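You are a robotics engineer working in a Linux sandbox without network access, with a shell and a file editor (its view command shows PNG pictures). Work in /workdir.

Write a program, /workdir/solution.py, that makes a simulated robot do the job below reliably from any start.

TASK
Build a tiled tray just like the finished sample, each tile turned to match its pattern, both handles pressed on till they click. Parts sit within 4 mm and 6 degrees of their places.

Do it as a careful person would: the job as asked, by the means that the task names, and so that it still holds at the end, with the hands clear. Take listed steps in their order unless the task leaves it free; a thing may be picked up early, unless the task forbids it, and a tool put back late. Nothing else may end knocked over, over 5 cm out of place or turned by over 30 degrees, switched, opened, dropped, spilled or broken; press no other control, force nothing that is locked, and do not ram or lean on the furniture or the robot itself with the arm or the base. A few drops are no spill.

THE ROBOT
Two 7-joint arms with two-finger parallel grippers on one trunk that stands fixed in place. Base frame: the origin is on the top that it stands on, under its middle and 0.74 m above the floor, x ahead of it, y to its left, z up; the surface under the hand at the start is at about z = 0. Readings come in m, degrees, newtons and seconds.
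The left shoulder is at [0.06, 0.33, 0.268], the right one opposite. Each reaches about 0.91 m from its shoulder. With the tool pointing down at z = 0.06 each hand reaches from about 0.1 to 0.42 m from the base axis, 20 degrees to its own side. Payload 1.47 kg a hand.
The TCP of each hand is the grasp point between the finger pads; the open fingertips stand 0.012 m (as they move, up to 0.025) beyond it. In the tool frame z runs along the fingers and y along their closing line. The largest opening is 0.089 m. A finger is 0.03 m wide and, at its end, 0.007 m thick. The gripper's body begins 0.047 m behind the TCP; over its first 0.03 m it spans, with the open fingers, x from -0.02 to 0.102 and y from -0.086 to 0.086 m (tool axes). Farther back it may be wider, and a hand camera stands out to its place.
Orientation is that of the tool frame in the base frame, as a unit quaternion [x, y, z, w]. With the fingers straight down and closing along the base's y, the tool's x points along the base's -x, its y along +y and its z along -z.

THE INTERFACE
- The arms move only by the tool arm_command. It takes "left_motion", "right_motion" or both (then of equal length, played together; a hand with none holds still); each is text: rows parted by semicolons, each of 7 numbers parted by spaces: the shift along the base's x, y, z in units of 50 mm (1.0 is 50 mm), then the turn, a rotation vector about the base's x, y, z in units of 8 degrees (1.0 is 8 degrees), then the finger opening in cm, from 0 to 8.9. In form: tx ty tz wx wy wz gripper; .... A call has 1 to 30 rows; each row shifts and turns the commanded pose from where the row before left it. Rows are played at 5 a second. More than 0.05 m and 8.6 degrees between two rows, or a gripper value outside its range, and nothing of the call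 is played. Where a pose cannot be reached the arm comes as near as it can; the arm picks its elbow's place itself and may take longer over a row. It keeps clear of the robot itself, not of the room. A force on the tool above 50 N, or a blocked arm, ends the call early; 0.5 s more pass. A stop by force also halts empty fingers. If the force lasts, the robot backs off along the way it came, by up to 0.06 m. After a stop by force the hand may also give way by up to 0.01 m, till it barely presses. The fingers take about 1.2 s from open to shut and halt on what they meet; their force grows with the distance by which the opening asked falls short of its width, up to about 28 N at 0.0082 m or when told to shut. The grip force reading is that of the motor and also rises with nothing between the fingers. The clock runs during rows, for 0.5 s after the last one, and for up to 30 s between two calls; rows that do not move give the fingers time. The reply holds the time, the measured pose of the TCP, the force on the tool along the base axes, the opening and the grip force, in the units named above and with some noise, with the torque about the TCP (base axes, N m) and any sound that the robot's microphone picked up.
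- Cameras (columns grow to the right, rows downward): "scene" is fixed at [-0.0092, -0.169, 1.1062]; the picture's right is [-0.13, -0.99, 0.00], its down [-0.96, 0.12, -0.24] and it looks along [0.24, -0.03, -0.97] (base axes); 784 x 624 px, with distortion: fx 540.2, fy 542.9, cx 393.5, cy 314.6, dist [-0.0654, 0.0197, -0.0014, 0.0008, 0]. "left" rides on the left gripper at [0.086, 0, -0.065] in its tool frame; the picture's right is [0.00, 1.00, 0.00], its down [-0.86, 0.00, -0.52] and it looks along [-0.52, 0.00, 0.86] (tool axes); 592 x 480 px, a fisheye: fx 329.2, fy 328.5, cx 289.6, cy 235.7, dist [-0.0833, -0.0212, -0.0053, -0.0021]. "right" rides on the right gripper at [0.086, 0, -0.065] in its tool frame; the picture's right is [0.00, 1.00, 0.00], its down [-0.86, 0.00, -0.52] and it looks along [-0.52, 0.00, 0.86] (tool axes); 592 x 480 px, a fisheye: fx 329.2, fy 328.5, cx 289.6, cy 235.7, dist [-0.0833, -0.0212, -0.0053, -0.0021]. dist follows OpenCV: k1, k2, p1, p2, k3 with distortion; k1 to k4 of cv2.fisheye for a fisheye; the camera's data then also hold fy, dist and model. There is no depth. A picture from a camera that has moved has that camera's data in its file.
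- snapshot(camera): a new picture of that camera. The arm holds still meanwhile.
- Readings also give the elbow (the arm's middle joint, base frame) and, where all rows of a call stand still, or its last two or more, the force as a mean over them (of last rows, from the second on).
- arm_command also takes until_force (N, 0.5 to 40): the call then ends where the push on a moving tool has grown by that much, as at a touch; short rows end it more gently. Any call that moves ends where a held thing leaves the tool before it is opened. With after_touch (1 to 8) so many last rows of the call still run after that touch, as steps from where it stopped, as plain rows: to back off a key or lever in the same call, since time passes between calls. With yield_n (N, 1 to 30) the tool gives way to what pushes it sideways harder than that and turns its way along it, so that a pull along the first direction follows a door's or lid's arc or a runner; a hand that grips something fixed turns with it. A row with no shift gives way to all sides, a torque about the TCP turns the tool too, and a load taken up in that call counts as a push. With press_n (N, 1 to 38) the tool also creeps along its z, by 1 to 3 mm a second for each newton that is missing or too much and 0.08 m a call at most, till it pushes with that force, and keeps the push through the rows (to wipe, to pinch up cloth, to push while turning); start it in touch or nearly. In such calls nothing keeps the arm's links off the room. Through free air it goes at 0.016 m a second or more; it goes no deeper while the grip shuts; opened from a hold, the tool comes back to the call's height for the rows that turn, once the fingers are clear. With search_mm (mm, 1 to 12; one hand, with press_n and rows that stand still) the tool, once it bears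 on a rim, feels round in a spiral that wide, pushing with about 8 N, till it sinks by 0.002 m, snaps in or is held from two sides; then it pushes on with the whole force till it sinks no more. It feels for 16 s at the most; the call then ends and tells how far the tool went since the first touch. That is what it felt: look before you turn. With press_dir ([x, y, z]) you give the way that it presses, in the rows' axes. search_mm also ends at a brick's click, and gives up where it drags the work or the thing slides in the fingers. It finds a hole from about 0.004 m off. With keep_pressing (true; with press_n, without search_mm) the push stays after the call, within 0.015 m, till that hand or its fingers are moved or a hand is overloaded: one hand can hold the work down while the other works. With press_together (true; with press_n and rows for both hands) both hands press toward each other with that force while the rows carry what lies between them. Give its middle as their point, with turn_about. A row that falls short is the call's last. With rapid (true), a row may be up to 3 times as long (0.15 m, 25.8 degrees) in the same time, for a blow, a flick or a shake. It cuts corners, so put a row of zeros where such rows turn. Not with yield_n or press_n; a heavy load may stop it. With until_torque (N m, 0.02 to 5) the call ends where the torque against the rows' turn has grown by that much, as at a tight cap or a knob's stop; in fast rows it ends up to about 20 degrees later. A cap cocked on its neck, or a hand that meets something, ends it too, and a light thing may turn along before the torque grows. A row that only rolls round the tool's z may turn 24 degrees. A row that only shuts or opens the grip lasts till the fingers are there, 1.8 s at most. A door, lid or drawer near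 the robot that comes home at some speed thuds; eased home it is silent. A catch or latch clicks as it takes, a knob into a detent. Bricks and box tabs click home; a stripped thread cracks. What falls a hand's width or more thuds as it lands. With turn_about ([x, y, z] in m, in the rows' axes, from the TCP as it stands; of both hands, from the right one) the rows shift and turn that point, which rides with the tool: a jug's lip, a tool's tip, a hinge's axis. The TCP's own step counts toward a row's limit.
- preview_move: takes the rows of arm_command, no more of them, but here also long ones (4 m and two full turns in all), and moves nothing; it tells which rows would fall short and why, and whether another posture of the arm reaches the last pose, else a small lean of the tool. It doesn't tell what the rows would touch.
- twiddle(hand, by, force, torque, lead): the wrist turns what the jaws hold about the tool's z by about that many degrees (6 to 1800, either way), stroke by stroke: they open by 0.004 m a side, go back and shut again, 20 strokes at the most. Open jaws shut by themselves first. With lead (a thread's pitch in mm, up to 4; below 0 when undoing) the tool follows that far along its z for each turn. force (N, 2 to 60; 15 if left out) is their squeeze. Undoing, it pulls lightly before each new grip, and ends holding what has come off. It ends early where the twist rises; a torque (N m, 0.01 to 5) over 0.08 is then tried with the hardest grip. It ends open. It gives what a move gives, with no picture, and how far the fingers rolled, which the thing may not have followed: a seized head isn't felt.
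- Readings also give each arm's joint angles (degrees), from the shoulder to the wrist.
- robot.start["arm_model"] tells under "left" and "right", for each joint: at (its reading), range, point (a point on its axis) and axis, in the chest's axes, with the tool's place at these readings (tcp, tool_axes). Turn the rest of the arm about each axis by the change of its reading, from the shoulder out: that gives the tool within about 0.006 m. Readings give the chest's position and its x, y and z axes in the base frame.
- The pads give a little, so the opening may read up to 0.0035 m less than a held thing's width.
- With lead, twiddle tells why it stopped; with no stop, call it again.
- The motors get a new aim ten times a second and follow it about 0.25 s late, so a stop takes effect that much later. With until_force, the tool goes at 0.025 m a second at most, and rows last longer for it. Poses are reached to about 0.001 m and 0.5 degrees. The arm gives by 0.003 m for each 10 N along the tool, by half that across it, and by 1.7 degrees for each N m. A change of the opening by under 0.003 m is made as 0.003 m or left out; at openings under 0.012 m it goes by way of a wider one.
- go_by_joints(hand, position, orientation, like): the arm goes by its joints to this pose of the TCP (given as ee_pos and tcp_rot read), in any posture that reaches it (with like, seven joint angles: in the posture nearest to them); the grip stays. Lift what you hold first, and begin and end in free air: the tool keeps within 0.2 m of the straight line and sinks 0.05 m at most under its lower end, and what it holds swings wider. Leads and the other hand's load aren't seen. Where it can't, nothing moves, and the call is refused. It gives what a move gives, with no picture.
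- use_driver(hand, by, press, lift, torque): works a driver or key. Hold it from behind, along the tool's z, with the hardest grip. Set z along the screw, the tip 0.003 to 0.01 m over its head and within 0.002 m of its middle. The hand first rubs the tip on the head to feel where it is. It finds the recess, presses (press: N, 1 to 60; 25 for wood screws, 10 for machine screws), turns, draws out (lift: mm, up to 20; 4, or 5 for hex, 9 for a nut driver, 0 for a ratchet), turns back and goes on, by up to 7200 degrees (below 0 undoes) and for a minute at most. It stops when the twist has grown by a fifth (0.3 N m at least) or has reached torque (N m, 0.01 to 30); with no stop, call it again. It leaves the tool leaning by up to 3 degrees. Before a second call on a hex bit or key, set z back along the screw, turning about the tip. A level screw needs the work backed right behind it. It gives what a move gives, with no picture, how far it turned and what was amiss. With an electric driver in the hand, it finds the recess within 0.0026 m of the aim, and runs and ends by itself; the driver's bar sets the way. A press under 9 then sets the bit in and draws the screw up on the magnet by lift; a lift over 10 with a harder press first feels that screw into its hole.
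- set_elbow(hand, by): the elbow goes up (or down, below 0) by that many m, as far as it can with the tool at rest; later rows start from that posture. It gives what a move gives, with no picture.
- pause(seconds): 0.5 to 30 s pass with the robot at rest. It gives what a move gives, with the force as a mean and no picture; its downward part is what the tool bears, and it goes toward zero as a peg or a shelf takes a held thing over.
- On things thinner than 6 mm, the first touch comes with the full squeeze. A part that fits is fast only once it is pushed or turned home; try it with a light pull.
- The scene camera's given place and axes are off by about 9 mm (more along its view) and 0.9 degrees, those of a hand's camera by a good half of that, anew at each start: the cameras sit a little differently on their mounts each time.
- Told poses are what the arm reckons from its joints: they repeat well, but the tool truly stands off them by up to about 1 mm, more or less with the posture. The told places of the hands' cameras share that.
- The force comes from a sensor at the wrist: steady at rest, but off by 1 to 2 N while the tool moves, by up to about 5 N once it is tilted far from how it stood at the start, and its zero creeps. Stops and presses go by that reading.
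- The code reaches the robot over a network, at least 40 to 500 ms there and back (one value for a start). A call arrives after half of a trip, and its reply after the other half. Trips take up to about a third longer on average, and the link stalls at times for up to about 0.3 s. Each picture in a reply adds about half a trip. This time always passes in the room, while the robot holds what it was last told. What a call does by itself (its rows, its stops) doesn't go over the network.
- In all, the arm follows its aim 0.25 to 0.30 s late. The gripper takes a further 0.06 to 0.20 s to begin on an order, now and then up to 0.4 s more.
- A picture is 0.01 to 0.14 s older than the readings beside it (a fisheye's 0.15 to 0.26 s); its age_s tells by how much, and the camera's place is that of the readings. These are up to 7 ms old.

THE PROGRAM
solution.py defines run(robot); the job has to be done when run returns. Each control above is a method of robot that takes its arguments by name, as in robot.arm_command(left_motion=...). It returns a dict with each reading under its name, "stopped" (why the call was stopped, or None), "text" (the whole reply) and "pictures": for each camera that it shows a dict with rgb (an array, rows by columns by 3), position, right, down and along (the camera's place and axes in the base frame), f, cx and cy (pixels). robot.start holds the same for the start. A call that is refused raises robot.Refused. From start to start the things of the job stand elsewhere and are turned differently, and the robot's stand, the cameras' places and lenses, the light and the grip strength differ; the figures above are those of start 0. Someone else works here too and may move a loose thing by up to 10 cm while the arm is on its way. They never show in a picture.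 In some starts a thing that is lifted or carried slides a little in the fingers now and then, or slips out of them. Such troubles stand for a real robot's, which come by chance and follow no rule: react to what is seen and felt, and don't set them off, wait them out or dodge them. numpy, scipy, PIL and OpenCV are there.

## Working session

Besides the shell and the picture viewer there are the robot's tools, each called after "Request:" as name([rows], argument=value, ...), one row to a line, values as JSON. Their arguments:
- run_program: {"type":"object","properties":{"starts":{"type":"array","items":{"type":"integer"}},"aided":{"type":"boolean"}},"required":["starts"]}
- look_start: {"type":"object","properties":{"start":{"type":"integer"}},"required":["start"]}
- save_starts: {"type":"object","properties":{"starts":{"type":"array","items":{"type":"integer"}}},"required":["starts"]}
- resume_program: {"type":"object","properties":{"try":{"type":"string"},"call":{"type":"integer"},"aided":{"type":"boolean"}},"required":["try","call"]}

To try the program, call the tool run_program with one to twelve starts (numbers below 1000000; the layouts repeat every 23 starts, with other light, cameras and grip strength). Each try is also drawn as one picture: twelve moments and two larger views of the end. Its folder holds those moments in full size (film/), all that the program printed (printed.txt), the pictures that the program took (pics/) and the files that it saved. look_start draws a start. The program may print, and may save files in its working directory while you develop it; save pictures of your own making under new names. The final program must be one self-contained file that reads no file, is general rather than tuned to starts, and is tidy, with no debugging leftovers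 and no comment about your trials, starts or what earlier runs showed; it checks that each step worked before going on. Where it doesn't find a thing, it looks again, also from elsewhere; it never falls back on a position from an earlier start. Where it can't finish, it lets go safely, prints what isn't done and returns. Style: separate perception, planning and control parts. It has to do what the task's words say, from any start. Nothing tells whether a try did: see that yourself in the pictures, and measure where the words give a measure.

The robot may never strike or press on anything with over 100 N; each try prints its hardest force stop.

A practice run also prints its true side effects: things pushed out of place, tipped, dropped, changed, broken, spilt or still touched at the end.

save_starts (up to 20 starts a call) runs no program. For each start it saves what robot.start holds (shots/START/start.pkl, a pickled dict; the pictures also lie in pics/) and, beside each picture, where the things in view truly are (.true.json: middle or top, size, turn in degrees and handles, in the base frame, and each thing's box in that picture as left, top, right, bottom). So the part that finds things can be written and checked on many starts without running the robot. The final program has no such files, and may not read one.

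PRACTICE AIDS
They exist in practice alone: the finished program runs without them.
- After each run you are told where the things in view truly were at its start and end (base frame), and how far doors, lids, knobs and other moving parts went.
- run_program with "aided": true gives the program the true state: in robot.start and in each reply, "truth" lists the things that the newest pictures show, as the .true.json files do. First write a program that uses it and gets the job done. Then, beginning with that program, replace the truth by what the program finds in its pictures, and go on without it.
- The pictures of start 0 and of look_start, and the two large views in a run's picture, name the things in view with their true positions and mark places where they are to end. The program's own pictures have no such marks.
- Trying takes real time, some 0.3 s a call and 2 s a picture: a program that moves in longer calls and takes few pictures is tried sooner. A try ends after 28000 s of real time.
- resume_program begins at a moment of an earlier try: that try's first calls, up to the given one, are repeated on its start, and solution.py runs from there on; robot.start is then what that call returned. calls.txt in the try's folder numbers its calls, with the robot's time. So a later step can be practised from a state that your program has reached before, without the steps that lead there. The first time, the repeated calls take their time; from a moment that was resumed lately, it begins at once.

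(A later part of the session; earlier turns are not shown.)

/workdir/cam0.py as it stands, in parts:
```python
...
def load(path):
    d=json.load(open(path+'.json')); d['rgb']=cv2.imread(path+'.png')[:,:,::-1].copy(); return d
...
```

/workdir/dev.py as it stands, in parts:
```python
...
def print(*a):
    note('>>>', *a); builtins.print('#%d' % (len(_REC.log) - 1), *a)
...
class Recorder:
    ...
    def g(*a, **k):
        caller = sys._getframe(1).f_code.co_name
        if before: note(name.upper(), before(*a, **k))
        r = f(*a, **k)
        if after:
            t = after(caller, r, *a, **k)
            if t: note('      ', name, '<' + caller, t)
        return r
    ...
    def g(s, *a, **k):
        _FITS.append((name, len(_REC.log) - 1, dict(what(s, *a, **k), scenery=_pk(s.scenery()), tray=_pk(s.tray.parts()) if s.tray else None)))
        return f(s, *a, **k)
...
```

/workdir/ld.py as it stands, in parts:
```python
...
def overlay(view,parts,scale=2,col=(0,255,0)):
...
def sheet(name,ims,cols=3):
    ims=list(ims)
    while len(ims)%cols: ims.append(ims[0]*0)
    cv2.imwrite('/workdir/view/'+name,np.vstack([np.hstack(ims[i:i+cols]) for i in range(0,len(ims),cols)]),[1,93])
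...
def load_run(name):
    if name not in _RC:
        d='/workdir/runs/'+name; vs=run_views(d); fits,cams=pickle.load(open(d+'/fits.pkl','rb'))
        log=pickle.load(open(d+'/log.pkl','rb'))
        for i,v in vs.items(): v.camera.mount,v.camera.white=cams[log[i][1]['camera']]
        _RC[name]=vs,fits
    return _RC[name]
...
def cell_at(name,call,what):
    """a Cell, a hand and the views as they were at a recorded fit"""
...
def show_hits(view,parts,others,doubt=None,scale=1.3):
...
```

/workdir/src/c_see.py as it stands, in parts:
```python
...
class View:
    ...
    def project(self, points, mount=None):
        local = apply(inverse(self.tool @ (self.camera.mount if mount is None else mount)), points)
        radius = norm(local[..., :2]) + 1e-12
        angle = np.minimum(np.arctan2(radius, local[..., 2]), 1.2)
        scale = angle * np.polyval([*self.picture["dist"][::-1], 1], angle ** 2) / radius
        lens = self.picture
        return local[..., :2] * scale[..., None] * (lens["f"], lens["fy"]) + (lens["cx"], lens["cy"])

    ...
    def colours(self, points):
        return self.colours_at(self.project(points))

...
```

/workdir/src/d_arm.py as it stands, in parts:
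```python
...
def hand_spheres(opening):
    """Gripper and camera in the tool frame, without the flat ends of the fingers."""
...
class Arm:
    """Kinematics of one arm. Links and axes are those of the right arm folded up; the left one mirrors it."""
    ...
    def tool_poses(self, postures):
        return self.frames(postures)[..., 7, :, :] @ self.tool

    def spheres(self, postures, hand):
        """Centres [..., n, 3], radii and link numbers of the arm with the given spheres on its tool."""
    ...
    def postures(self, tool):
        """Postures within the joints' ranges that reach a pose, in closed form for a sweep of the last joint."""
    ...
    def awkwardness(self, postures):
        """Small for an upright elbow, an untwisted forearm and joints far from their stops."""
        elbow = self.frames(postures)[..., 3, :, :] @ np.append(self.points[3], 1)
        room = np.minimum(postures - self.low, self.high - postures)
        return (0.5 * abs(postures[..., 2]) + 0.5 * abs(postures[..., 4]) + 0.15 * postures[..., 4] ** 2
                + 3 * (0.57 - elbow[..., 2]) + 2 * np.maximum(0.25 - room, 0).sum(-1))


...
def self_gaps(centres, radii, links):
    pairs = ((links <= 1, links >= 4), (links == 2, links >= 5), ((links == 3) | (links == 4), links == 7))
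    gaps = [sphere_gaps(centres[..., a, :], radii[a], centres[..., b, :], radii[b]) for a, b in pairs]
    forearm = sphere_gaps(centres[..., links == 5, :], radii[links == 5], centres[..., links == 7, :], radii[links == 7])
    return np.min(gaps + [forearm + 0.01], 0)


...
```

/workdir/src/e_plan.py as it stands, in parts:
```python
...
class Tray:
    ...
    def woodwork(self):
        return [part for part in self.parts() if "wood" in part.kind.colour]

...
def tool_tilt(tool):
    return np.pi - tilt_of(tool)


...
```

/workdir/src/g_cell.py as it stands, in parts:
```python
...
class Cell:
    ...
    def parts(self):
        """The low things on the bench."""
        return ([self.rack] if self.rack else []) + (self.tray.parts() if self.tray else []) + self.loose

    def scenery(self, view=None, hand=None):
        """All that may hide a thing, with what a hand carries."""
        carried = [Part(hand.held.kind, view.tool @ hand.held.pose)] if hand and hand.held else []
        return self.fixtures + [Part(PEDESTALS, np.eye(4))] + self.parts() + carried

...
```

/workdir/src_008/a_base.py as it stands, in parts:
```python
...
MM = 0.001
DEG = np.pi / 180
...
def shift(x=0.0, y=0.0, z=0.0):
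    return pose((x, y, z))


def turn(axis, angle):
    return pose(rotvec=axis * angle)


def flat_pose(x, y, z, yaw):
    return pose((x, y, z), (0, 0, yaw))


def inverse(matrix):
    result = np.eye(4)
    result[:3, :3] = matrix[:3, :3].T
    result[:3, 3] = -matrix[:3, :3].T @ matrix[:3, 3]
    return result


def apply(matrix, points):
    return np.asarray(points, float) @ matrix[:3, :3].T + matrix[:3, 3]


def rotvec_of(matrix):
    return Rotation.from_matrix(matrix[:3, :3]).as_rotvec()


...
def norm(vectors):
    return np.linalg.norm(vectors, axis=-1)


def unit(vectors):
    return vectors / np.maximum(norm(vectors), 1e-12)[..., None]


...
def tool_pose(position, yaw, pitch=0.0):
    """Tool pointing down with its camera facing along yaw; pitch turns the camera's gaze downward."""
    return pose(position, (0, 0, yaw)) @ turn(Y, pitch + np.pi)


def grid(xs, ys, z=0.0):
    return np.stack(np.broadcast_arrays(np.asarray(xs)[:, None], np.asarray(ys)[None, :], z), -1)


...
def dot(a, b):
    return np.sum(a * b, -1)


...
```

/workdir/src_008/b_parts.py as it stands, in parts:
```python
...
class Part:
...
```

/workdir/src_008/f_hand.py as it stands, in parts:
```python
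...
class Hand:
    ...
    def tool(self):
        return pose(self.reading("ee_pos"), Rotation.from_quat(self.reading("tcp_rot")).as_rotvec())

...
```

```bash
cd /workdir && python t29.py 009 | cut -c1-170 | awk '!s[$3$4$5$6$7$8$9$10]++' | head -60
```

```text
[[-175.0, 175.0], [-116.0, 118.0], [-175.0, 175.0], [-3.0, 181.0], [-175.0, 175.0], [-95.0, 178.0], [-175.0, 175.0]]
009_start0/ 83 ok  [-33 -30   4 169   3  41  57] [  9 -25 -14 140  80   0 107] gap 73 end 79 dev 39/60 sink 0 tilt 65 [  8 -25 -13 140  79   1 108]
009_start0/ 84 ok  [  8 -25 -13 140  79   1 108] [ 52 -31 -31 168 157 -41 156] gap 25 end 25 dev 66/72 sink 0 tilt 64 [ 48 -30 -29 168 159 -41 153]
009_start0/ 90 ok  [ 42 -30 -24 166 162 -43 148] [ 48 -25 -12 140  81  13 146] gap 9 end 79 dev 125/125 sink 0 tilt 65 [ 46 -25 -11 140  82  14 146]
009_start0/ 91 ok  [ 46 -25 -11 140  82  14 146] [ 55 -27  -1 138  -1  69 144] gap 79 end 79 dev 98/100 sink 0 tilt 65 [ 51 -27   2 138   1  69 142]
009_start0/ 108 ok  [-59 -42   0 148   0  74  31] [ -3 -25 -16 140  78  16  94] gap 79 end 79 dev 15/66 sink 0 tilt 64 [ -4 -25 -15 140  79  17  93]
009_start0/ 109 ok  [ -4 -25 -15 140  79  17  93] [ 52 -31 -31 168 157 -41 156] gap 25 end 25 dev 76/88 sink 0 tilt 64 [ 48 -30 -28 168 158 -41 153]
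009_start0/ 115 ok  [ 46 -32 -26 166 160 -44 152] [ 51 -25 -14 140  80  13 148] gap 9 end 79 dev 122/123 sink 0 tilt 64 [ 50 -25 -14 140  79  13 148]
009_start0/ 116 ok  [ 50 -25 -14 140  79  13 148] [ 55 -27  -1 138  -1  69 144] gap 79 end 79 dev 97/99 sink 0 tilt 64 [ 52 -28   1 138   1  69 143]
009_start0/ 133 ok  [-60 -42   1 148   1  74  31] [ -3 -25 -14 140  80  17  93] gap 79 end 79 dev 17/67 sink 0 tilt 65 [ -4 -25 -14 140  80  18  93]
009_start0/ 134 ok  [ -4 -25 -14 140  80  18  93] [ 53 -27 -29 166 160 -40 156] gap 36 end 36 dev 80/90 sink 0 tilt 65 [ 49 -26 -27 166 162 -39 153]
009_start0/ 140 REF [ 50 -26 -27 166 162 -39 153] [ 36 -25 -28 140  83   0  26] gap 37 end 79 dev 63/66 sink 0 tilt 63 
009_start0/ 142 ok  [ 50 -26 -27 166 162 -39 153] [ 43 -25 -28 140 122 -19  89] gap 37 end 79 dev 35/35 sink 0 tilt 50 [ 42 -25 -27 140 122 -19  90]
009_start0/ 143 REF [ 42 -25 -27 140 122 -19  90] [ 22   0 -30 133   0  47 -99] gap 79 end 79 dev 94/136 sink 0 tilt 58 
009_start0/ 161 ok  [ 42 -25 -27 140 122 -19  90] [ 53 -29 -34 133 127 -29  82] gap 79 end 79 dev 1/2 sink 0 tilt 51 [ 52 -29 -34 133 127 -29  82]
009_start0/ 162 REF [ 52 -29 -34 133 127 -29  82] [-24  -5 -14 140  61   8  45] gap 79 end 79 dev 82/82 sink 0 tilt 58 
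009_start0/ 163 ok  [ 52 -29 -34 133 127 -29  82] [ 17 -25 -26 140  95 -13  62] gap 79 end 79 dev 14/16 sink 0 tilt 60 [ 17 -25 -25 140  96 -13  61]
009_start0/ 164 REF [ 17 -25 -25 140  96 -13  61] [-90 -10   0 154   0  36   0] gap 79 end 79 dev 130/141 sink 0 tilt 60 
009_start22 42 REF [ -4 -25 -18 140  37  16 103] [ 45 -35 -39 167 149 -46 -54] gap 28 end 28 dev 67/111 sink 0 tilt 59 
009_start22 43 ok  [ -4 -25 -18 140  37  16 103] [  8 -25 -23 140  65   1  64] gap 79 end 79 dev 6/9 sink 0 tilt 63 [  8 -25 -22 140  66   1  63]
009_start22 44 REF [  7 -25 -22 140  66   1  63] [ 45 -35 -39 167 149 -46 -54] gap 28 end 28 dev 65/75 sink 0 tilt 63 
009_start22 48 ok  [  7 -25 -22 140  66   1  63] [ 17 -25 -27 110  87 -11  34] gap 79 end 79 dev 17/19 sink 0 tilt 91 [ 17 -25 -27 111  83 -11  37]
009_start22 49 REF [ 17 -25 -27 111  83 -11  37] [ 45 -35 -39 167 149 -46 -54] gap 28 end 28 dev 127/127 sink 0 tilt 91 
009_start22 50 ok  [ 17 -25 -27 111  83 -11  37] [ 31 -25 -33 140 116 -28  -8] gap 79 end 79 dev 38/38 sink 0 tilt 91 [ 31 -25 -33 140 117 -29  -9]
009_start22 51 ok  [ 31 -25 -33 140 117 -29  -9] [ 45 -35 -39 167 149 -46 -54] gap 28 end 28 dev 29/29 sink 0 tilt 46 [ 46 -35 -40 167 149 -46 -54]
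009_start22 63 ok  [ 52 -27 -47 160 150 -44 -56] [ 26 -25 -41 140 108 -22 -39] gap 61 end 79 dev 40/40 sink 0 tilt 50 [ 28 -26 -42 140 108 -22 -40]
009_start22 64 ok  [ 28 -26 -42 140 108 -22 -40] [-53 -38 -22 174 -19  44  12] gap 60 end 60 dev 65/130 sink 0 tilt 57 [-54 -38 -21 174 -19  44  12]
009_start7/ 148 ok  [ 39  26  12 106  -6  48 -58] [ 72  -5 -23 140  70   3 -74] gap 79 end 79 dev 62/64 sink 0 tilt 44 [ 63  -5 -13 140  72   4 -75]
009_start7/ 149 ok  [ 63  -5 -13 140  72   4 -75] [105 -26 -57 158 146 -42 -90] gap 79 end 79 dev 73/87 sink 0 tilt 45 [106 -26 -57 158 146 -42 -89]
009_start7/ 155 REF [105 -26 -57 158 147 -42 -92] [ 88 -25 -29 140  73  -2 -67] gap 79 end 79 dev 87/88 sink 0 tilt 63 
009_start7/ 157 ok  [105 -26 -57 158 147 -42 -92] [ 97 -25 -43 140 110 -22 -79] gap 79 end 79 dev 33/33 sink 0 tilt 48 [ 98 -25 -44 140 110 -22 -79]
009_start7/ 158 REF [ 98 -25 -44 140 110 -22 -79] [ 71  -8  -1 151   0  37 -42] gap 79 end 79 dev 145/148 sink 0 tilt 56 
009_start7/ 174 ok  [ 98 -25 -44 140 110 -22 -79] [ 98 -25 -44 110 110 -22 -79] gap 79 end 79 dev 18/18 sink 0 tilt 75 [ 96 -24 -43 111 110 -22 -78]
009_start7/ 175 REF [ 96 -24 -43 111 110 -22 -78] [  33   -6  -12  149   -3   36 -132] gap 79 end 79 dev 83/148 sink 0 tilt 78 
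009_start7/ 177 ok  [ 96 -24 -43 111 110 -22 -78] [ 80 -25 -35 110  81  -7 -91] gap 79 end 79 dev 7/10 sink 0 tilt 90 [ 83 -26 -37 110  82  -8 -93]
009_start7/ 178 ok  [ 83 -26 -37 110  82  -8 -93] [  33   -6  -12  149   -3   36 -132] gap 79 end 79 dev 105/123 sink 0 tilt 90 [  39   -6  -19  149   -4   36 -131]
```

```bash
cd /workdir && cat > t35.py <<'EOF'
exec(open('/workdir/ld.py').read())
st=pickle.load(open('shots/0/start.pkl','rb')); arm=Arm('right',st['arm_model']['right'])
for tilt in (0,10,20,28):
  for r in (.115,.14,.16,.18,.2,.22,.24):
    out=[]
    for yaw in (90,270):
        T=shift(.06+r,-.33,.031)@turn(Y,tilt*DEG)@tool_pose((0,0,0),yaw*DEG)
        Q=arm.postures(T); Q=Q[Q[:,5]>12*DEG]
        if len(Q):
            c,ra,l=arm.spheres(Q,hand_spheres(.028)); g=self_gaps(c,ra,l); ok=g>.015; Q,g=Q[ok],g[ok]
        if len(Q): i=arm.awkwardness(Q).argmin(); out.append('%d %s g%.0f a%.1f'%(len(Q),(Q[i]/DEG).round().astype(int),g[i]*1e3,arm.awkwardness(Q[i])))
    print(tilt,r,*out[:1])
EOF
python t35.py; grep -v "part_in\|^          " runs/009_start22/trace.txt | sed -n '/#51 /,/#64 /p' | cut -c1-150
```

```text
0 0.115
0 0.14
0 0.16
0 0.18
0 0.2
0 0.22 4 [ 50 -45 -71 174 -65  47 132] g48 a2.1
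0 0.24 12 [ 34 -23 -46 173 -37  28 114] g61 a1.3
10 0.115
10 0.14
10 0.16
10 0.18 6 [ 54 -55 -74 173 -62  64 132] g53 a2.2
10 0.2 20 [-22 -22  28 174  18  37  78] g44 a0.9
10 0.22 27 [  0 -16   0 170   0  35  90] g70 a0.4
10 0.24 32 [  0 -11   0 167   0  35  90] g79 a0.3
20 0.115
20 0.14 8 [ 52 -48 -70 173 -50  66 126] g50 a1.9
20 0.16 26 [  0 -19   0 173   0  46  90] g62 a0.5
20 0.18 29 [  0 -15   0 169   0  46  90] g73 a0.4
20 0.2 35 [  0 -11   0 166   0  45  90] g79 a0.2
20 0.22 41 [  0  -7   0 162   0  45  90] g79 a0.1
20 0.24 41 [  0  -4   0 158   0  46  90] g79 a0.0
28 0.115 14 [ 47 -32 -59 173 -32  60 114] g32 a1.4
28 0.14 28 [  0 -15   0 170   0  52  90] g57 a0.4
28 0.16 31 [  0 -11   0 166   0  52  90] g77 a0.2
28 0.18 41 [  0  -7   0 163   0  52  90] g79 a0.1
28 0.2 41 [  0  -3   0 159   0  53  90] g79 a0.0
28 0.22 41 [  0   0   0 155   0  53  90] g79 a0.0
28 0.24 41 [  0   3   0 151   0  54  90] g79 a0.0
   #51 t128 go_ r p[ 190.1 -363.    93.6] q[ 46 -35 -40 167 149 -46 -54] F[-0.5, -0.3, -0.5] w16.0/25 offlike 1  
   #52 snap 17
       fit_part <measure_held m0.99 moved [-0.26  0.07  1.31] [ 0.27 -0.23 -0.2 ]
       fit_part <measure_held m0.99 moved [-0.27  0.1   0.58] [ 0.07 -0.55 -0.2 ]
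       fit_outlines <fit_tray m1.00 moved [-1.91  1.57 -1.22] 0.34
   #53 t131 arm r p[ 223.4 -362.3   77.1] q[ 54 -23 -49 161 150 -39 -56] F[-0.3, -0.2, -0.8] w16.0/26   
   #54 t134 arm r p[ 223.2 -362.4   71.9] q[ 54 -22 -50 162 150 -37 -57] F[-0.3, 0.4, 0.2] w16.0/26 {'until_force': 2.5} stopped in row 8 (right hand)
       feel <slip_on_pins [-0.36  0.54  5.82] [ 0.1  -0.12 -0.22]
   #55 t136 arm r p[ 190.2 -363.1   93.4] q[ 46 -35 -40 167 149 -46 -53] F[-0.1, -0.3, -0.7] w16.0/25   
   #56 snap 18
       fit_part <measure_held m0.97 moved [ 0.02 -0.01  0.35] [ 0.22  0.04 -0.  ]
       fit_part <measure_held m0.96 moved [ 0.   -0.    0.22] [ 0.07 -0.01  0.  ]
       fit_outlines <fit_tray m1.00 moved [ 0.9  -0.64 -1.08] -0.05
   #57 t138 arm r p[ 224.7 -363.5   76.8] q[ 54 -23 -50 161 150 -39 -56] F[-0.7, 0.3, -0.3] w16.0/25   
   #58 t141 arm r p[ 224.3 -363.1   65.5] q[ 56 -20 -52 162 150 -35 -57] F[-0.3, -0.1, -0.5] w16.0/25 {'until_force': 2.5}  
       feel <slip_on_pins [-0.15  0.39 -0.92] [-0.13 -0.09 -0.33]
   #59 t144 arm r p[ 224.3 -363.4   40.3] q[ 62 -14 -61 162 152 -28 -61] F[-0.2, -0.5, 0.7] w16.0/25 {'until_force': 4}  
       feel <slip_on_pins [-0.15  0.09  0.38] [ 0.11 -0.17 -0.33]
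   #60 t145 arm r p[ 224.4 -363.6   39.8] q[ 63 -13 -62 162 152 -28 -61] F[-0.1, -0.4, -0.3] w22.1/0   
   #61 t147 arm r p[ 224.2 -363.8   94.1] q[ 52 -27 -47 160 150 -44 -56] F[-1.1, -0.9, -0.6] w22.1/0   
FILL long rail [  0.  -84.5] cpu 38
PICK long rail [ 124.92 -509.46    8.78] y111.50 t0.0 cost 3.1 roll 0 along -42 open 28
   #62 t149 arm r p[ 224.3 -363.8   94.5] q[ 52 -27 -47 160 150 -44 -56] F[-1.0, -0.6, -0.8] w27.9/0   
   #63 t152 go_ r p[ 451.9 -576.1  265.2] q[ 28 -26 -42 140 108 -22 -40] F[-0.4, -0.4, -0.7] w27.9/0 offlike 2  
   #64 t155 go_ r p[ 139.4 -547.3   85.5] q[-54 -38 -21 174 -19  44  12] F[-0.6, 0.0, -0.6] w27.9/0 offlike 0  
```

```bash
cd /workdir && cat > t36.py <<'EOF'
exec(open('/workdir/ld.py').read())
st=pickle.load(open('shots/0/start.pkl','rb')); arms={s:Arm(s,st['arm_model'][s]) for s in('left','right')}
rows=[]
for f in sorted(glob.glob('runs/*/log.pkl')):
    if f<'runs/006': continue
    last=None
    for i,(n,kw,r) in enumerate(pickle.load(open(f,'rb'))):
        if n=='go_by_joints':
            h=kw['hand']; a=np.array(last[h+'_joint angles'])*DEG; b=np.array(kw['like'])*DEG; arm=arms[h]
            Q=np.linspace(a,b,41); T=arm.tool_poses(Q); P=T[:,:3,3]; line=np.linspace(P[0],P[-1],41)
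            zs=T[:,:3,2]; zl=unit(np.linspace(zs[0],zs[-1],41)); tl=np.array([tool_tilt(t) for t in T])
            rows.append((isinstance(r,str),norm(P-line).max()*1e3,np.arccos(np.clip(dot(zs,zl),-1,1)).max()/DEG,(tl.max()-max(tl[0],tl[-1]))/DEG,abs(a-b)[4]/DEG,abs(a-b)[5]/DEG,norm(P[0]-P[-1])*1e3,(P[:,2].max()-max(P[0,2],P[-1,2]))*1e3,f[5:16],i,(a/DEG).round().astype(int),(b/DEG).round().astype(int)))
        if not isinstance(r,str) and 'right_ee_pos' in r: last=r
M=np.array([r[:8] for r in rows],float); ref=M[:,0]>0
print(len(M),ref.sum())
for k,nm in enumerate('dev zdev tiltover dj5 dj6 len rise'.split(),1): print(nm,'ok top',np.sort(M[~ref,k])[-8:].round(),'ref low',np.sort(M[ref,k])[:8].round())
for r in sorted([r for r in rows if r[0]],key=lambda r:r[2])[:12]: print(np.round(r[1:8]),*r[8:])
EOF
python t36.py
```

```text
990 85
dev ok top [169. 172. 172. 174. 177. 177. 177. 178.] ref low [ 8.  9. 17. 19. 19. 20. 31. 31.]
zdev ok top [18. 19. 20. 23. 23. 24. 24. 25.] ref low [1. 2. 2. 2. 2. 3. 3. 4.]
tiltover ok top [5. 5. 6. 7. 7. 7. 7. 9.] ref low [0. 0. 0. 0. 0. 0. 0. 0.]
dj5 ok top [ 80.  80.  80.  80.  82.  83.  85. 127.] ref low [24. 24. 28. 28. 29. 31. 31. 42.]
dj6 ok top [57. 57. 57. 58. 58. 59. 66. 67.] ref low [12. 14. 14. 15. 15. 15. 23. 23.]
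len ok top [590. 591. 592. 593. 612. 613. 613. 651.] ref low [ 70.  82.  83.  98.  99. 105. 106. 117.]
rise ok top [28. 28. 28. 28. 28. 29. 29. 55.] ref low [0. 0. 0. 0. 0. 0. 0. 0.]
[  9.   1.   0.  24.  12. 132.   0.] 009_start0/ 165 [ 17 -25 -25 140  96 -13  61] [-10 -25 -19 140  72  -1  45]
[ 8.  2.  0. 29. 15. 82.  0.] 009_start0/ 144 [ 42 -25 -27 140 122 -19  90] [ 37 -25 -28 140  93  -5  42]
[ 17.   2.   0.  31.  14. 222.   0.] 009_start0/ 150 [ 42 -25 -27 140 122 -19  90] [  7 -25 -20 140  91  -6  68]
[ 51.   2.   0.  31.  14. 455.   0.] 009_start0/ 157 [ 42 -25 -27 140 122 -19  90] [  7 -25 -20 110  91  -6  68]
[ 31.   2.   0.  24.  23. 352.   0.] 009_start0/ 176 [ 17 -25 -25 140  96 -13  61] [ -5 -25 -19 110  72  10  68]
[ 20.   3.   0.  28.  15. 288.   0.] 009_start7/ 171 [ 98 -25 -44 140 110 -22 -79] [ 81  -5 -36 110  82  -8 -92]
[ 19.   3.   2.  28.  15. 105.   1.] 009_start7/ 161 [ 98 -25 -44 140 110 -22 -79] [ 91  -5 -33 140  82  -7 -70]
[19.  4.  0. 42. 23. 99.  0.] 009_start22 45 [  7 -25 -22 140  66   1  63] [ 26 -25 -31 140 108 -23   5]
[ 34.   5.   4.  48.  24. 247.   4.] 009_start0/ 166 [ 17 -25 -25 140  96 -13  61] [-37 -25 -13 140  48  12  30]
[ 41.   5.   0.  63.  35. 254.   0.] 009_start22 46 [  7 -25 -22 140  66   1  63] [ 36  -5 -35 140 128 -34 -25]
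[ 31.   7.   2.  59.  30. 106.   0.] 009_start0/ 145 [ 42 -25 -27 140 122 -19  90] [ 32 -25 -28 140  63  10  -6]
[ 52.   8.   0.  48.  46. 184.   0.] 009_start0/ 172 [ 17 -25 -25 140  96 -13  61] [-27  -5 -13 140  48  33  75]
```

```bash
cd /workdir && cat > t37.py <<'EOF'
exec(open('/workdir/ld.py').read())
ims=[]
run='009_start20'
for call in (103,107,111):
    c,h,vs=cell_at(run,call,'measure_held'); v=vs[0]
    ims.append(overlay(v,[Part(h.held.kind,v.tool@h.held.pose)]+c.tray.parts(),1.1))
vs,f=load_run(run); ims.append(overlay(vs[93],[],1.1))
c,h,vs=cell_at('009_start9',113,'fit_tray'); ims.append(show_hits(vs[0],c.tray.woodwork(),c.scenery(vs[0],h),scale=1.1))
vs,f=load_run('009_start7'); ims.append(overlay(vs[244],[],1.1))
sheet('a.jpg',ims,3)
EOF
python t37.py; grep -v "part_in\|^          " runs/009_start7/trace.txt | sed -n '/#22[2-9] /,/#244 /p' | cut -c1-150
```

```text
   #222 t402 arm r p[216.1  18.3  66.7] q[ 67   0  -1 147   1  32 -46] F[0.3, -0.3, -0.3] w16.0/26   
   #223 t406 arm r p[215.8  17.9  56.1] q[ 67   2  -1 147   1  30 -46] F[0.5, -0.4, -0.2] w16.0/25 {'until_force': 2.5}  
       feel <slip_on_pins [ 0.51 -0.06 -0.4 ] [0.22 0.1  0.07]
   #224 t408 arm r p[215.6  18.6  39.6] q[ 67   5  -1 148   1  27 -46] F[0.2, -0.1, -0.5] w16.0/25 {'until_force': 4}  
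       feel <slip_on_pins [ 0.31  0.64 -0.4 ] [0.07 0.07 0.07]
   #225 t409 arm r p[215.6  18.6  39.6] q[ 67   5  -1 148   1  27 -46] F[0.3, -0.2, -0.1] w22.0/0   
   #226 t411 arm r p[215.5  18.2  94.5] q[ 66  -4   0 146   0  38 -46] F[0.3, -0.1, -0.4] w22.0/0   
FILL handle [109.5   0. ] cpu 51
SHIFT_ASIDE 
PICK handle [ 310.35 -381.28    9.14] y2.25 t87.0 cost 4.4 roll -79 along -16 open 22
   #227 t414 go_ r p[ 325.2 -383.3   83.1] q[  3 -24 -21 165  -1  40 -18] F[0.5, -0.4, -0.2] w22.0/0 offlike 0  
   #228 snap 56
       fit_loose <pick m0.88 handle [ 309.05 -381.12    9.17] y2.65 t87.0 moved [-1.3   0.16  0.03]
   #229 t416 arm r p[ 323.9 -382.9   50. ] q[  6 -16 -23 167   2  31 -21] F[0.3, -0.1, -0.4] w22.0/0   
   #230 t419 arm r p[ 324.9 -383.    28.6] q[  9 -10 -25 167   8  25 -26] F[0.3, -0.1, -0.1] w22.0/0 {'until_force': 4}  
       feel <come_down [0.18 0.12 0.07] [-0.09  0.05 -0.  ]
   #231 t420 arm r p[ 324.6 -383.    28.4] q[  9 -10 -25 167   7  25 -26] F[0.3, -0.4, 0.0] w11.2/28   
   #232 t422 arm r p[ 324.6 -383.5   83.4] q[  3 -24 -21 166  -1  40 -18] F[0.5, -0.4, -1.2] w11.2/28   
SET_DOWN 
   #233 snap 57
       fit_part <measure_held m0.83 moved [ 0.97 -0.09  1.44] [8.85 0.08 0.54]
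       fit_part <measure_held m0.80 moved [-0.12 -0.14 -0.18] [ 0.58 -0.22  0.15]
   #234 t426 go_ r p[ 387.8 -292.5  131.8] q[ 26  -5  -5 140 -25  66  27] F[0.2, 0.1, -1.2] w11.2/28 offlike 3  
   #235 t429 go_ r p[ 349.7 -204.1  101. ] q[ 54  24   6 132 -50  93  72] F[0.2, 0.1, -1.0] w11.2/28 offlike 1  
   #236 t430 arm r p[ 349.  -203.    60.8] q[ 54  31   6 130 -50  90  76] F[0.4, 0.3, -0.5] w11.2/28   
   #237 t433 arm r p[ 348.6 -204.1   47. ] q[ 54  33   5 129 -51  88  78] F[0.2, 0.0, 0.8] w11.2/28 {'until_force': 3} stopped in row 8 (right hand): 
       feel <set_down [-0.34 -0.74  0.99] [-0.05 -0.36 -0.07]
   #238 t435 arm r p[ 348.7 -204.2   47.4] q[ 54  33   5 129 -51  88  77] F[0.3, -1.0, 3.5] w17.6/0   
   #239 t436 arm r p[ 338.4 -176.4   53. ] q[ 56  34   7 126 -48  92  76] F[0.6, 0.1, -1.0] w18.4/0   
   #240 t438 arm r p[ 339.  -176.6   88.4] q[ 56  28   7 127 -47  94  74] F[0.3, 0.2, -0.8] w18.4/0   
   #241 t441 go_ r p[ 341.6 -177.2  176.6] q[ 33 -19   3 144 -12  64 132] F[-0.1, 0.1, -0.3] w18.4/0 offlike 1  
   #242 snap 58
   #243 t445 go_ r p[ 327.5 -227.7  184.9] q[ 26 -35  -5 155  -3  60  24] F[0.2, 0.0, -0.3] w18.4/0 offlike 1  
   #244 snap 59
```

View /workdir/view/a.jpg

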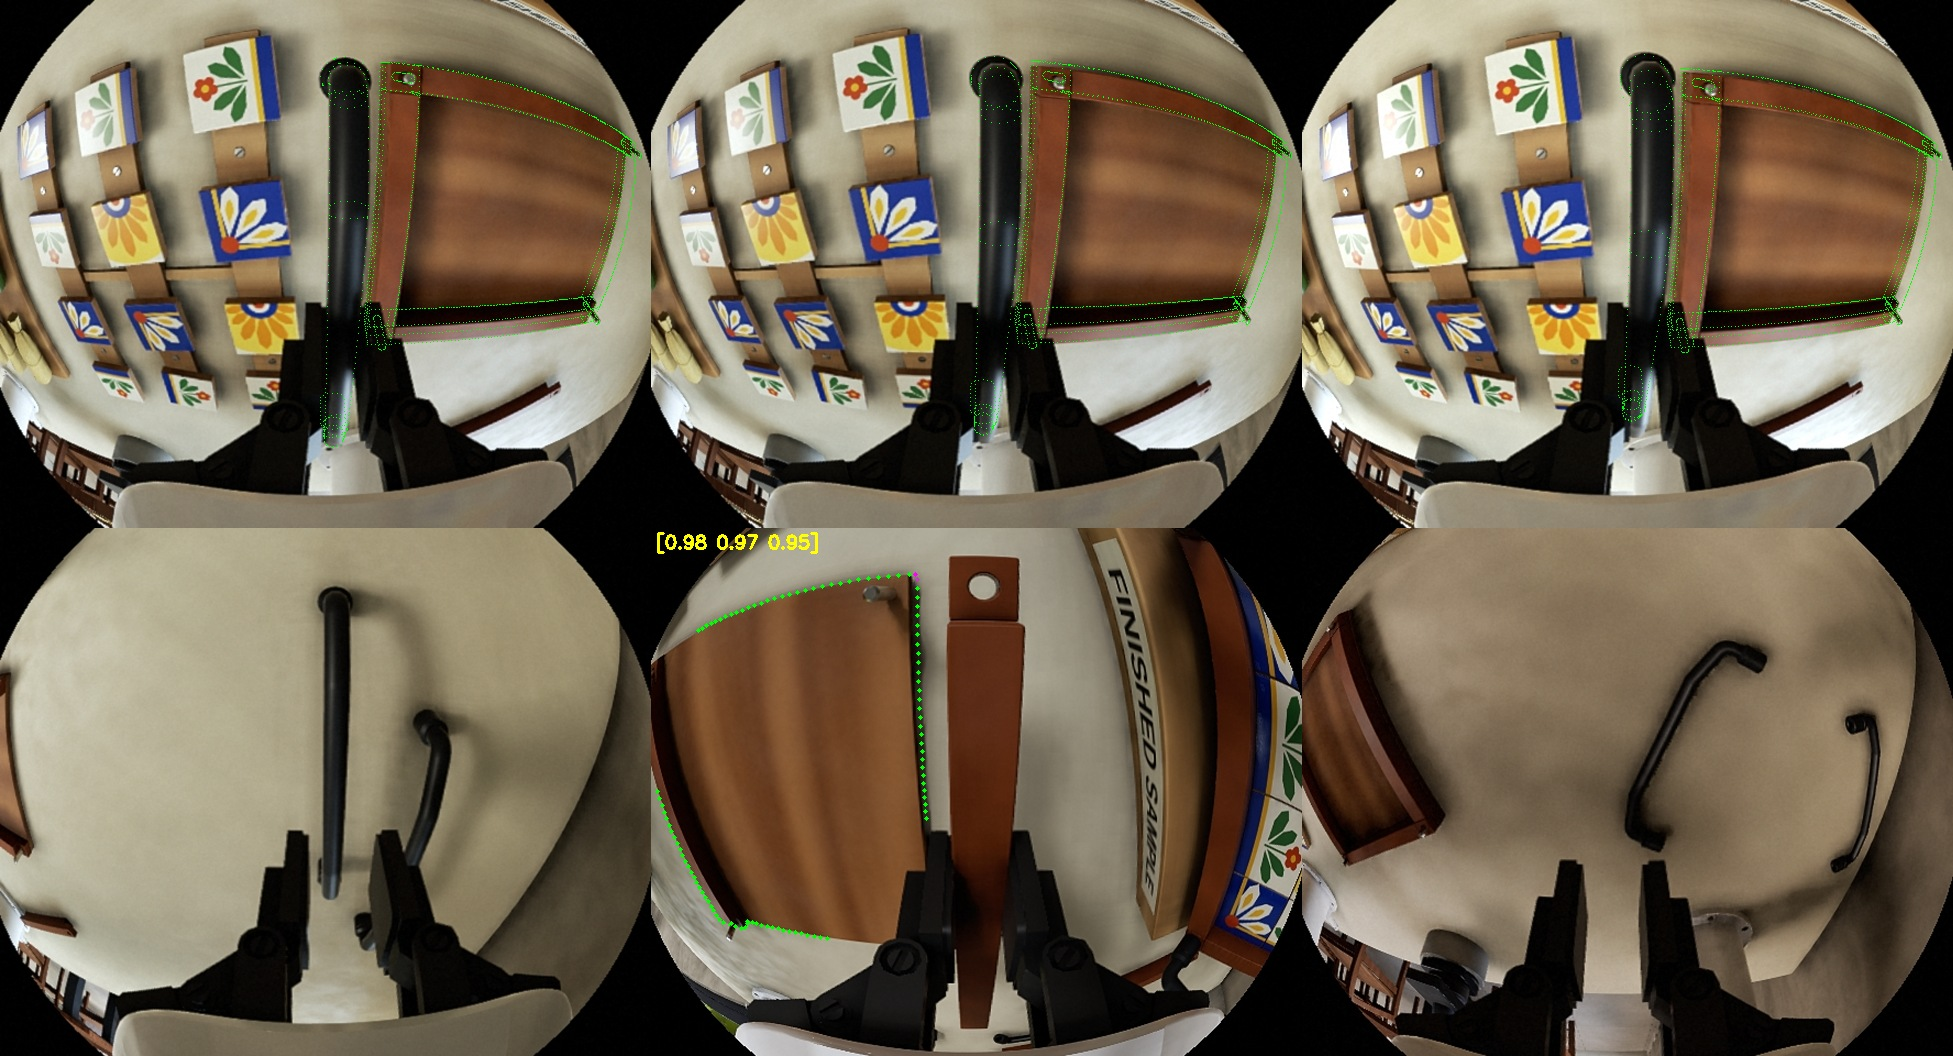

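```bash
cd /workdir && cat > t38.py <<'EOF'
exec(open('/workdir/ld.py').read())
ims=[]
def crop(v,parts,cx,cy,w=110,h=130,s=5):
    im=overlay(v,parts,s); im=(255*(im/255.)**.6).astype(np.uint8); return im[cy*s:(cy+h)*s,cx*s:(cx+w)*s]
c,h,vs=cell_at('009_start20',103,'measure_held'); v=vs[0]
ims.append(crop(v,[Part(h.held.kind,v.tool@h.held.pose)],260,35))
c,h,vs=cell_at('009_start7',233,'measure_held'); v=vs[0]; p=Part(h.held.kind,v.tool@h.held.pose)
px=v.project(apply(p.pose,[[.0845,0,-.02],[-.0845,0,-.02]])); px=px[px[:,1].argmin()].astype(int); print(px)
ims.append(crop(v,[p],px[0]-110,max(px[1]-50,0),220))
cv2.imwrite('view/a.jpg',np.vstack([np.hstack(ims),cv2.resize(np.hstack([overlay(v,[p],2),overlay(load_run('009_start7')[0][228],[],2)]),(1650,669))]))
EOF
python t38.py; grep -B3 "^>>> Try" runs/009_start9/trace.txt | head -4
```

```text
[206 146]
       fit_part <measure_held m1.00 moved [ 0.03 -0.01 -0.24] [ 0.04 -0.21  0.  ]
       fit_part <measure_held m1.00 moved [ 0.01  0.   -0.07] [ 0.01 -0.1  -0.  ]
       fit_outlines <fit_tray m0.54 moved [ 0.56 -0.29 -0.87] 0.04
>>> Trying again: the tray is no longer where it was
```

View /workdir/view/a.jpg

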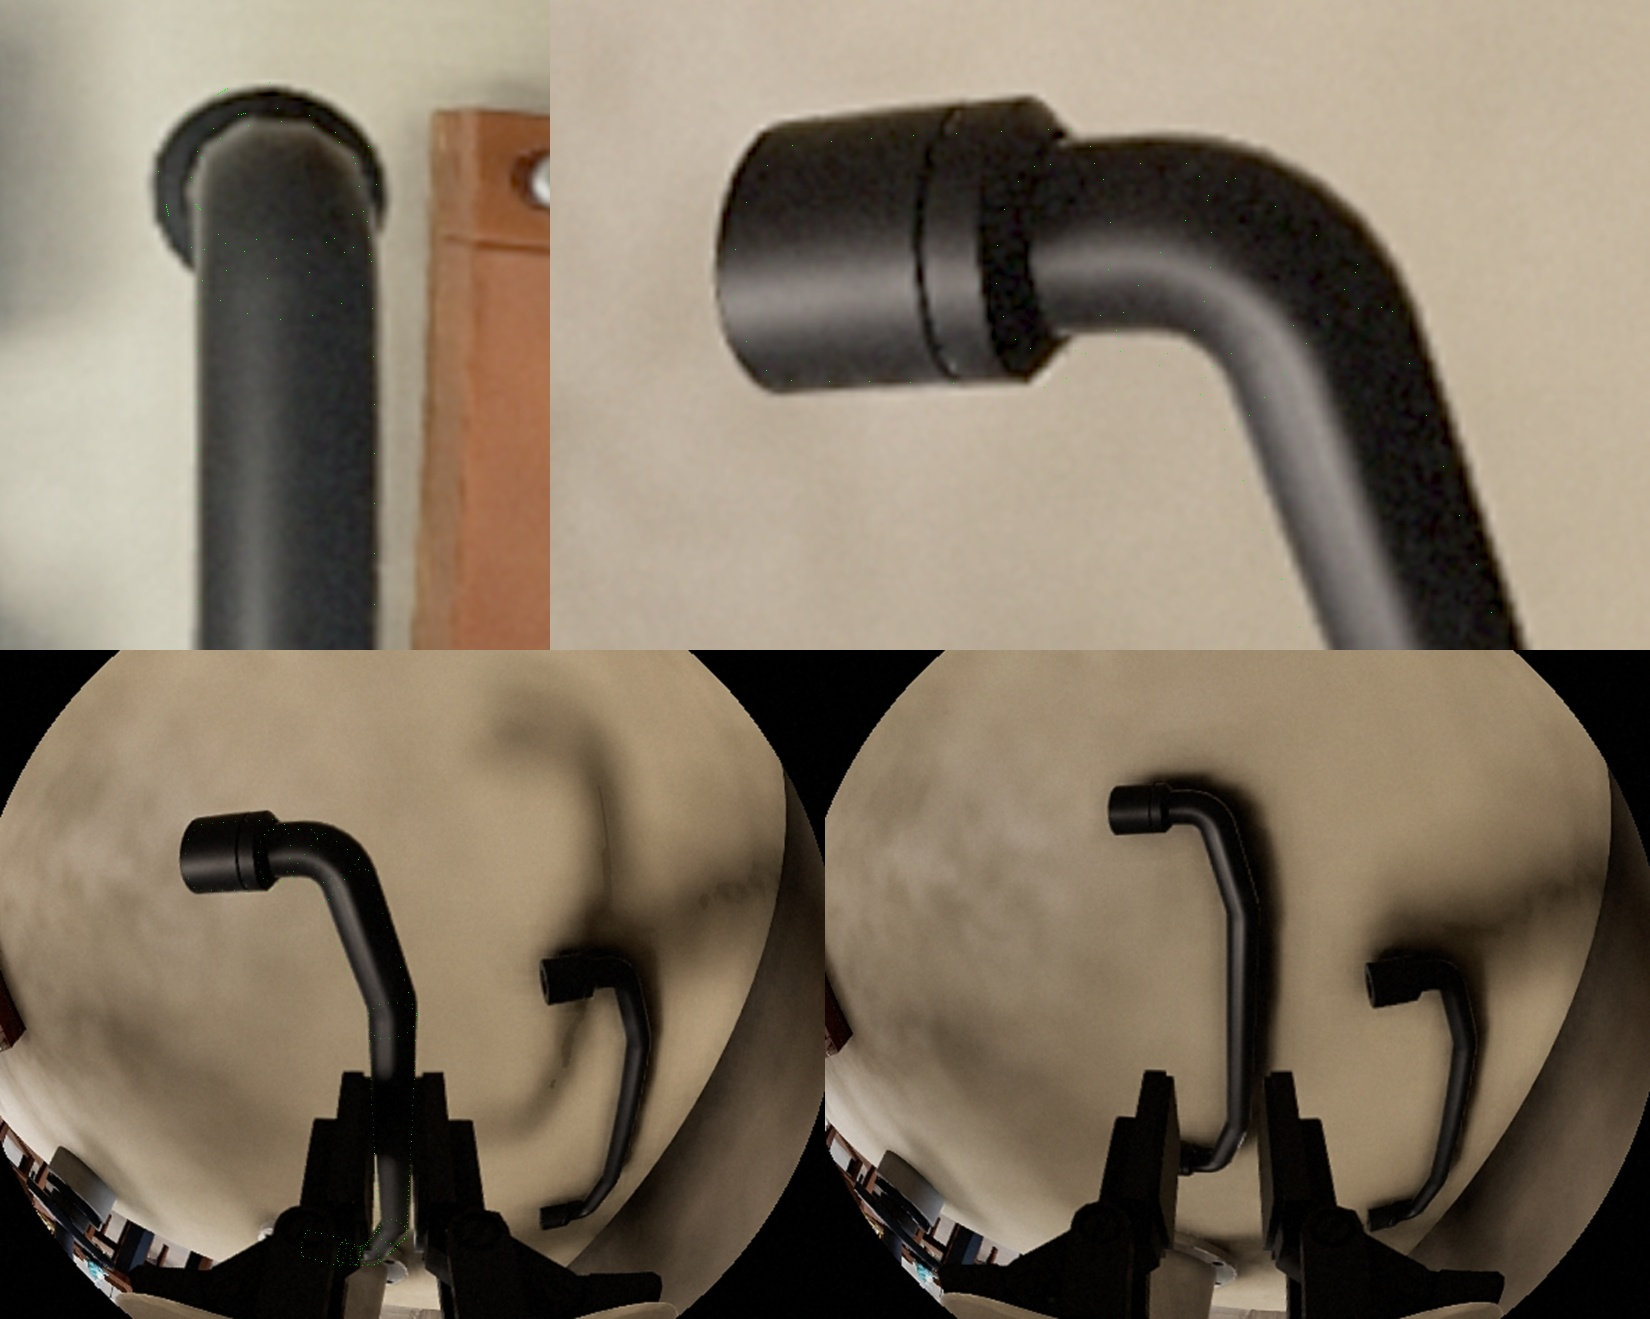

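```bash
cd /workdir && cat > t39.py <<'EOF'
exec(open('/workdir/ld.py').read())
vs,f=load_run('009_start7'); v=vs[228]
P=flat_pose(.30905,-.38112,0,2.65*DEG)
def rect(v,P,z,xs,ys,s=16):
    g=grid(np.arange(xs[0],xs[1],1/s),np.arange(ys[0],ys[1],1/s),z)*MM
    im=v.colours(apply(P,g)); im=(255*np.clip(im,0,1)[...,::-1]**.6).astype(np.uint8).transpose(1,0,2).copy()
    for x in range(xs[0],xs[1],5): cv2.line(im,((x-xs[0])*s,0),((x-xs[0])*s,im.shape[0]),(0,255,255),1); cv2.putText(im,str(x),((x-xs[0])*s,12),0,.45,(0,0,255))
    for y in range(ys[0],ys[1],5): cv2.line(im,(0,(y-ys[0])*s),(im.shape[1],(y-ys[0])*s),(0,255,255),1); cv2.putText(im,str(y),(0,(y-ys[0])*s),0,.45,(0,0,255))
    return im
print(apply(inverse(P),v.eye)*1e3)
sheet('a.jpg',[rect(v,P,6.5,(20,100),(-45,10))],1)
EOF
python t39.py
```

```text
[106.9  -12.79 140.07]
```

View /workdir/view/a.jpg

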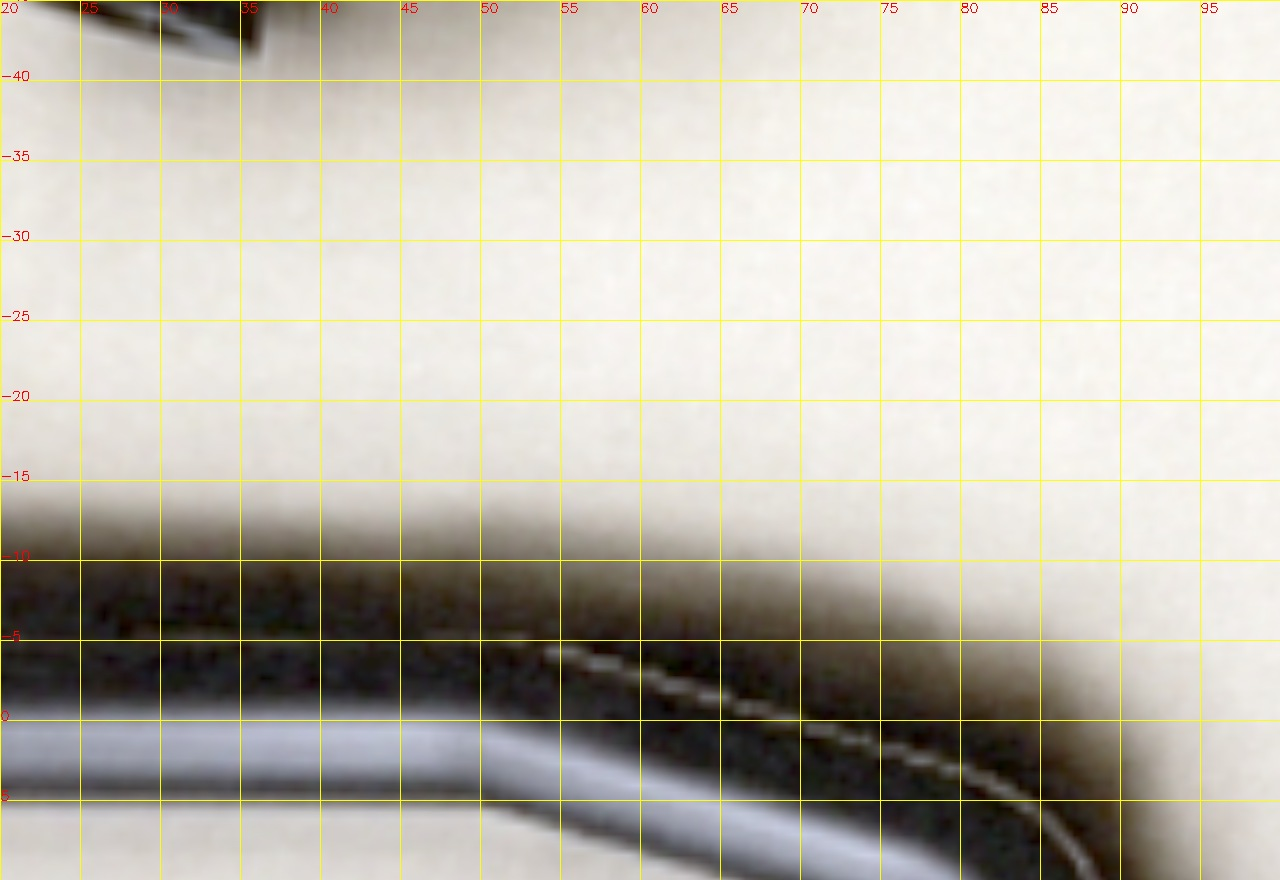

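```bash
cd /workdir && cat >> t39.py <<'EOF'
a=rect(v,P,7,(45,100),(-10,45),14)
c,h,views=cell_at('009_start7',233,'measure_held'); w=views[0]; H=w.tool@h.held.pose
print(rotvec_of(H)/DEG, H[:3,3]*1e3)
P2=flat_pose(*H[:3,3],2.65*DEG)
b=rect(w,P2,1,(45,100),(-10,45),14)
sheet('a.jpg',[a,b],2)
EOF
python t39.py
```

```text
[106.9  -12.79 140.07]
[86.97  2.03  2.1 ] [ 308.73 -381.54   63.99]
```

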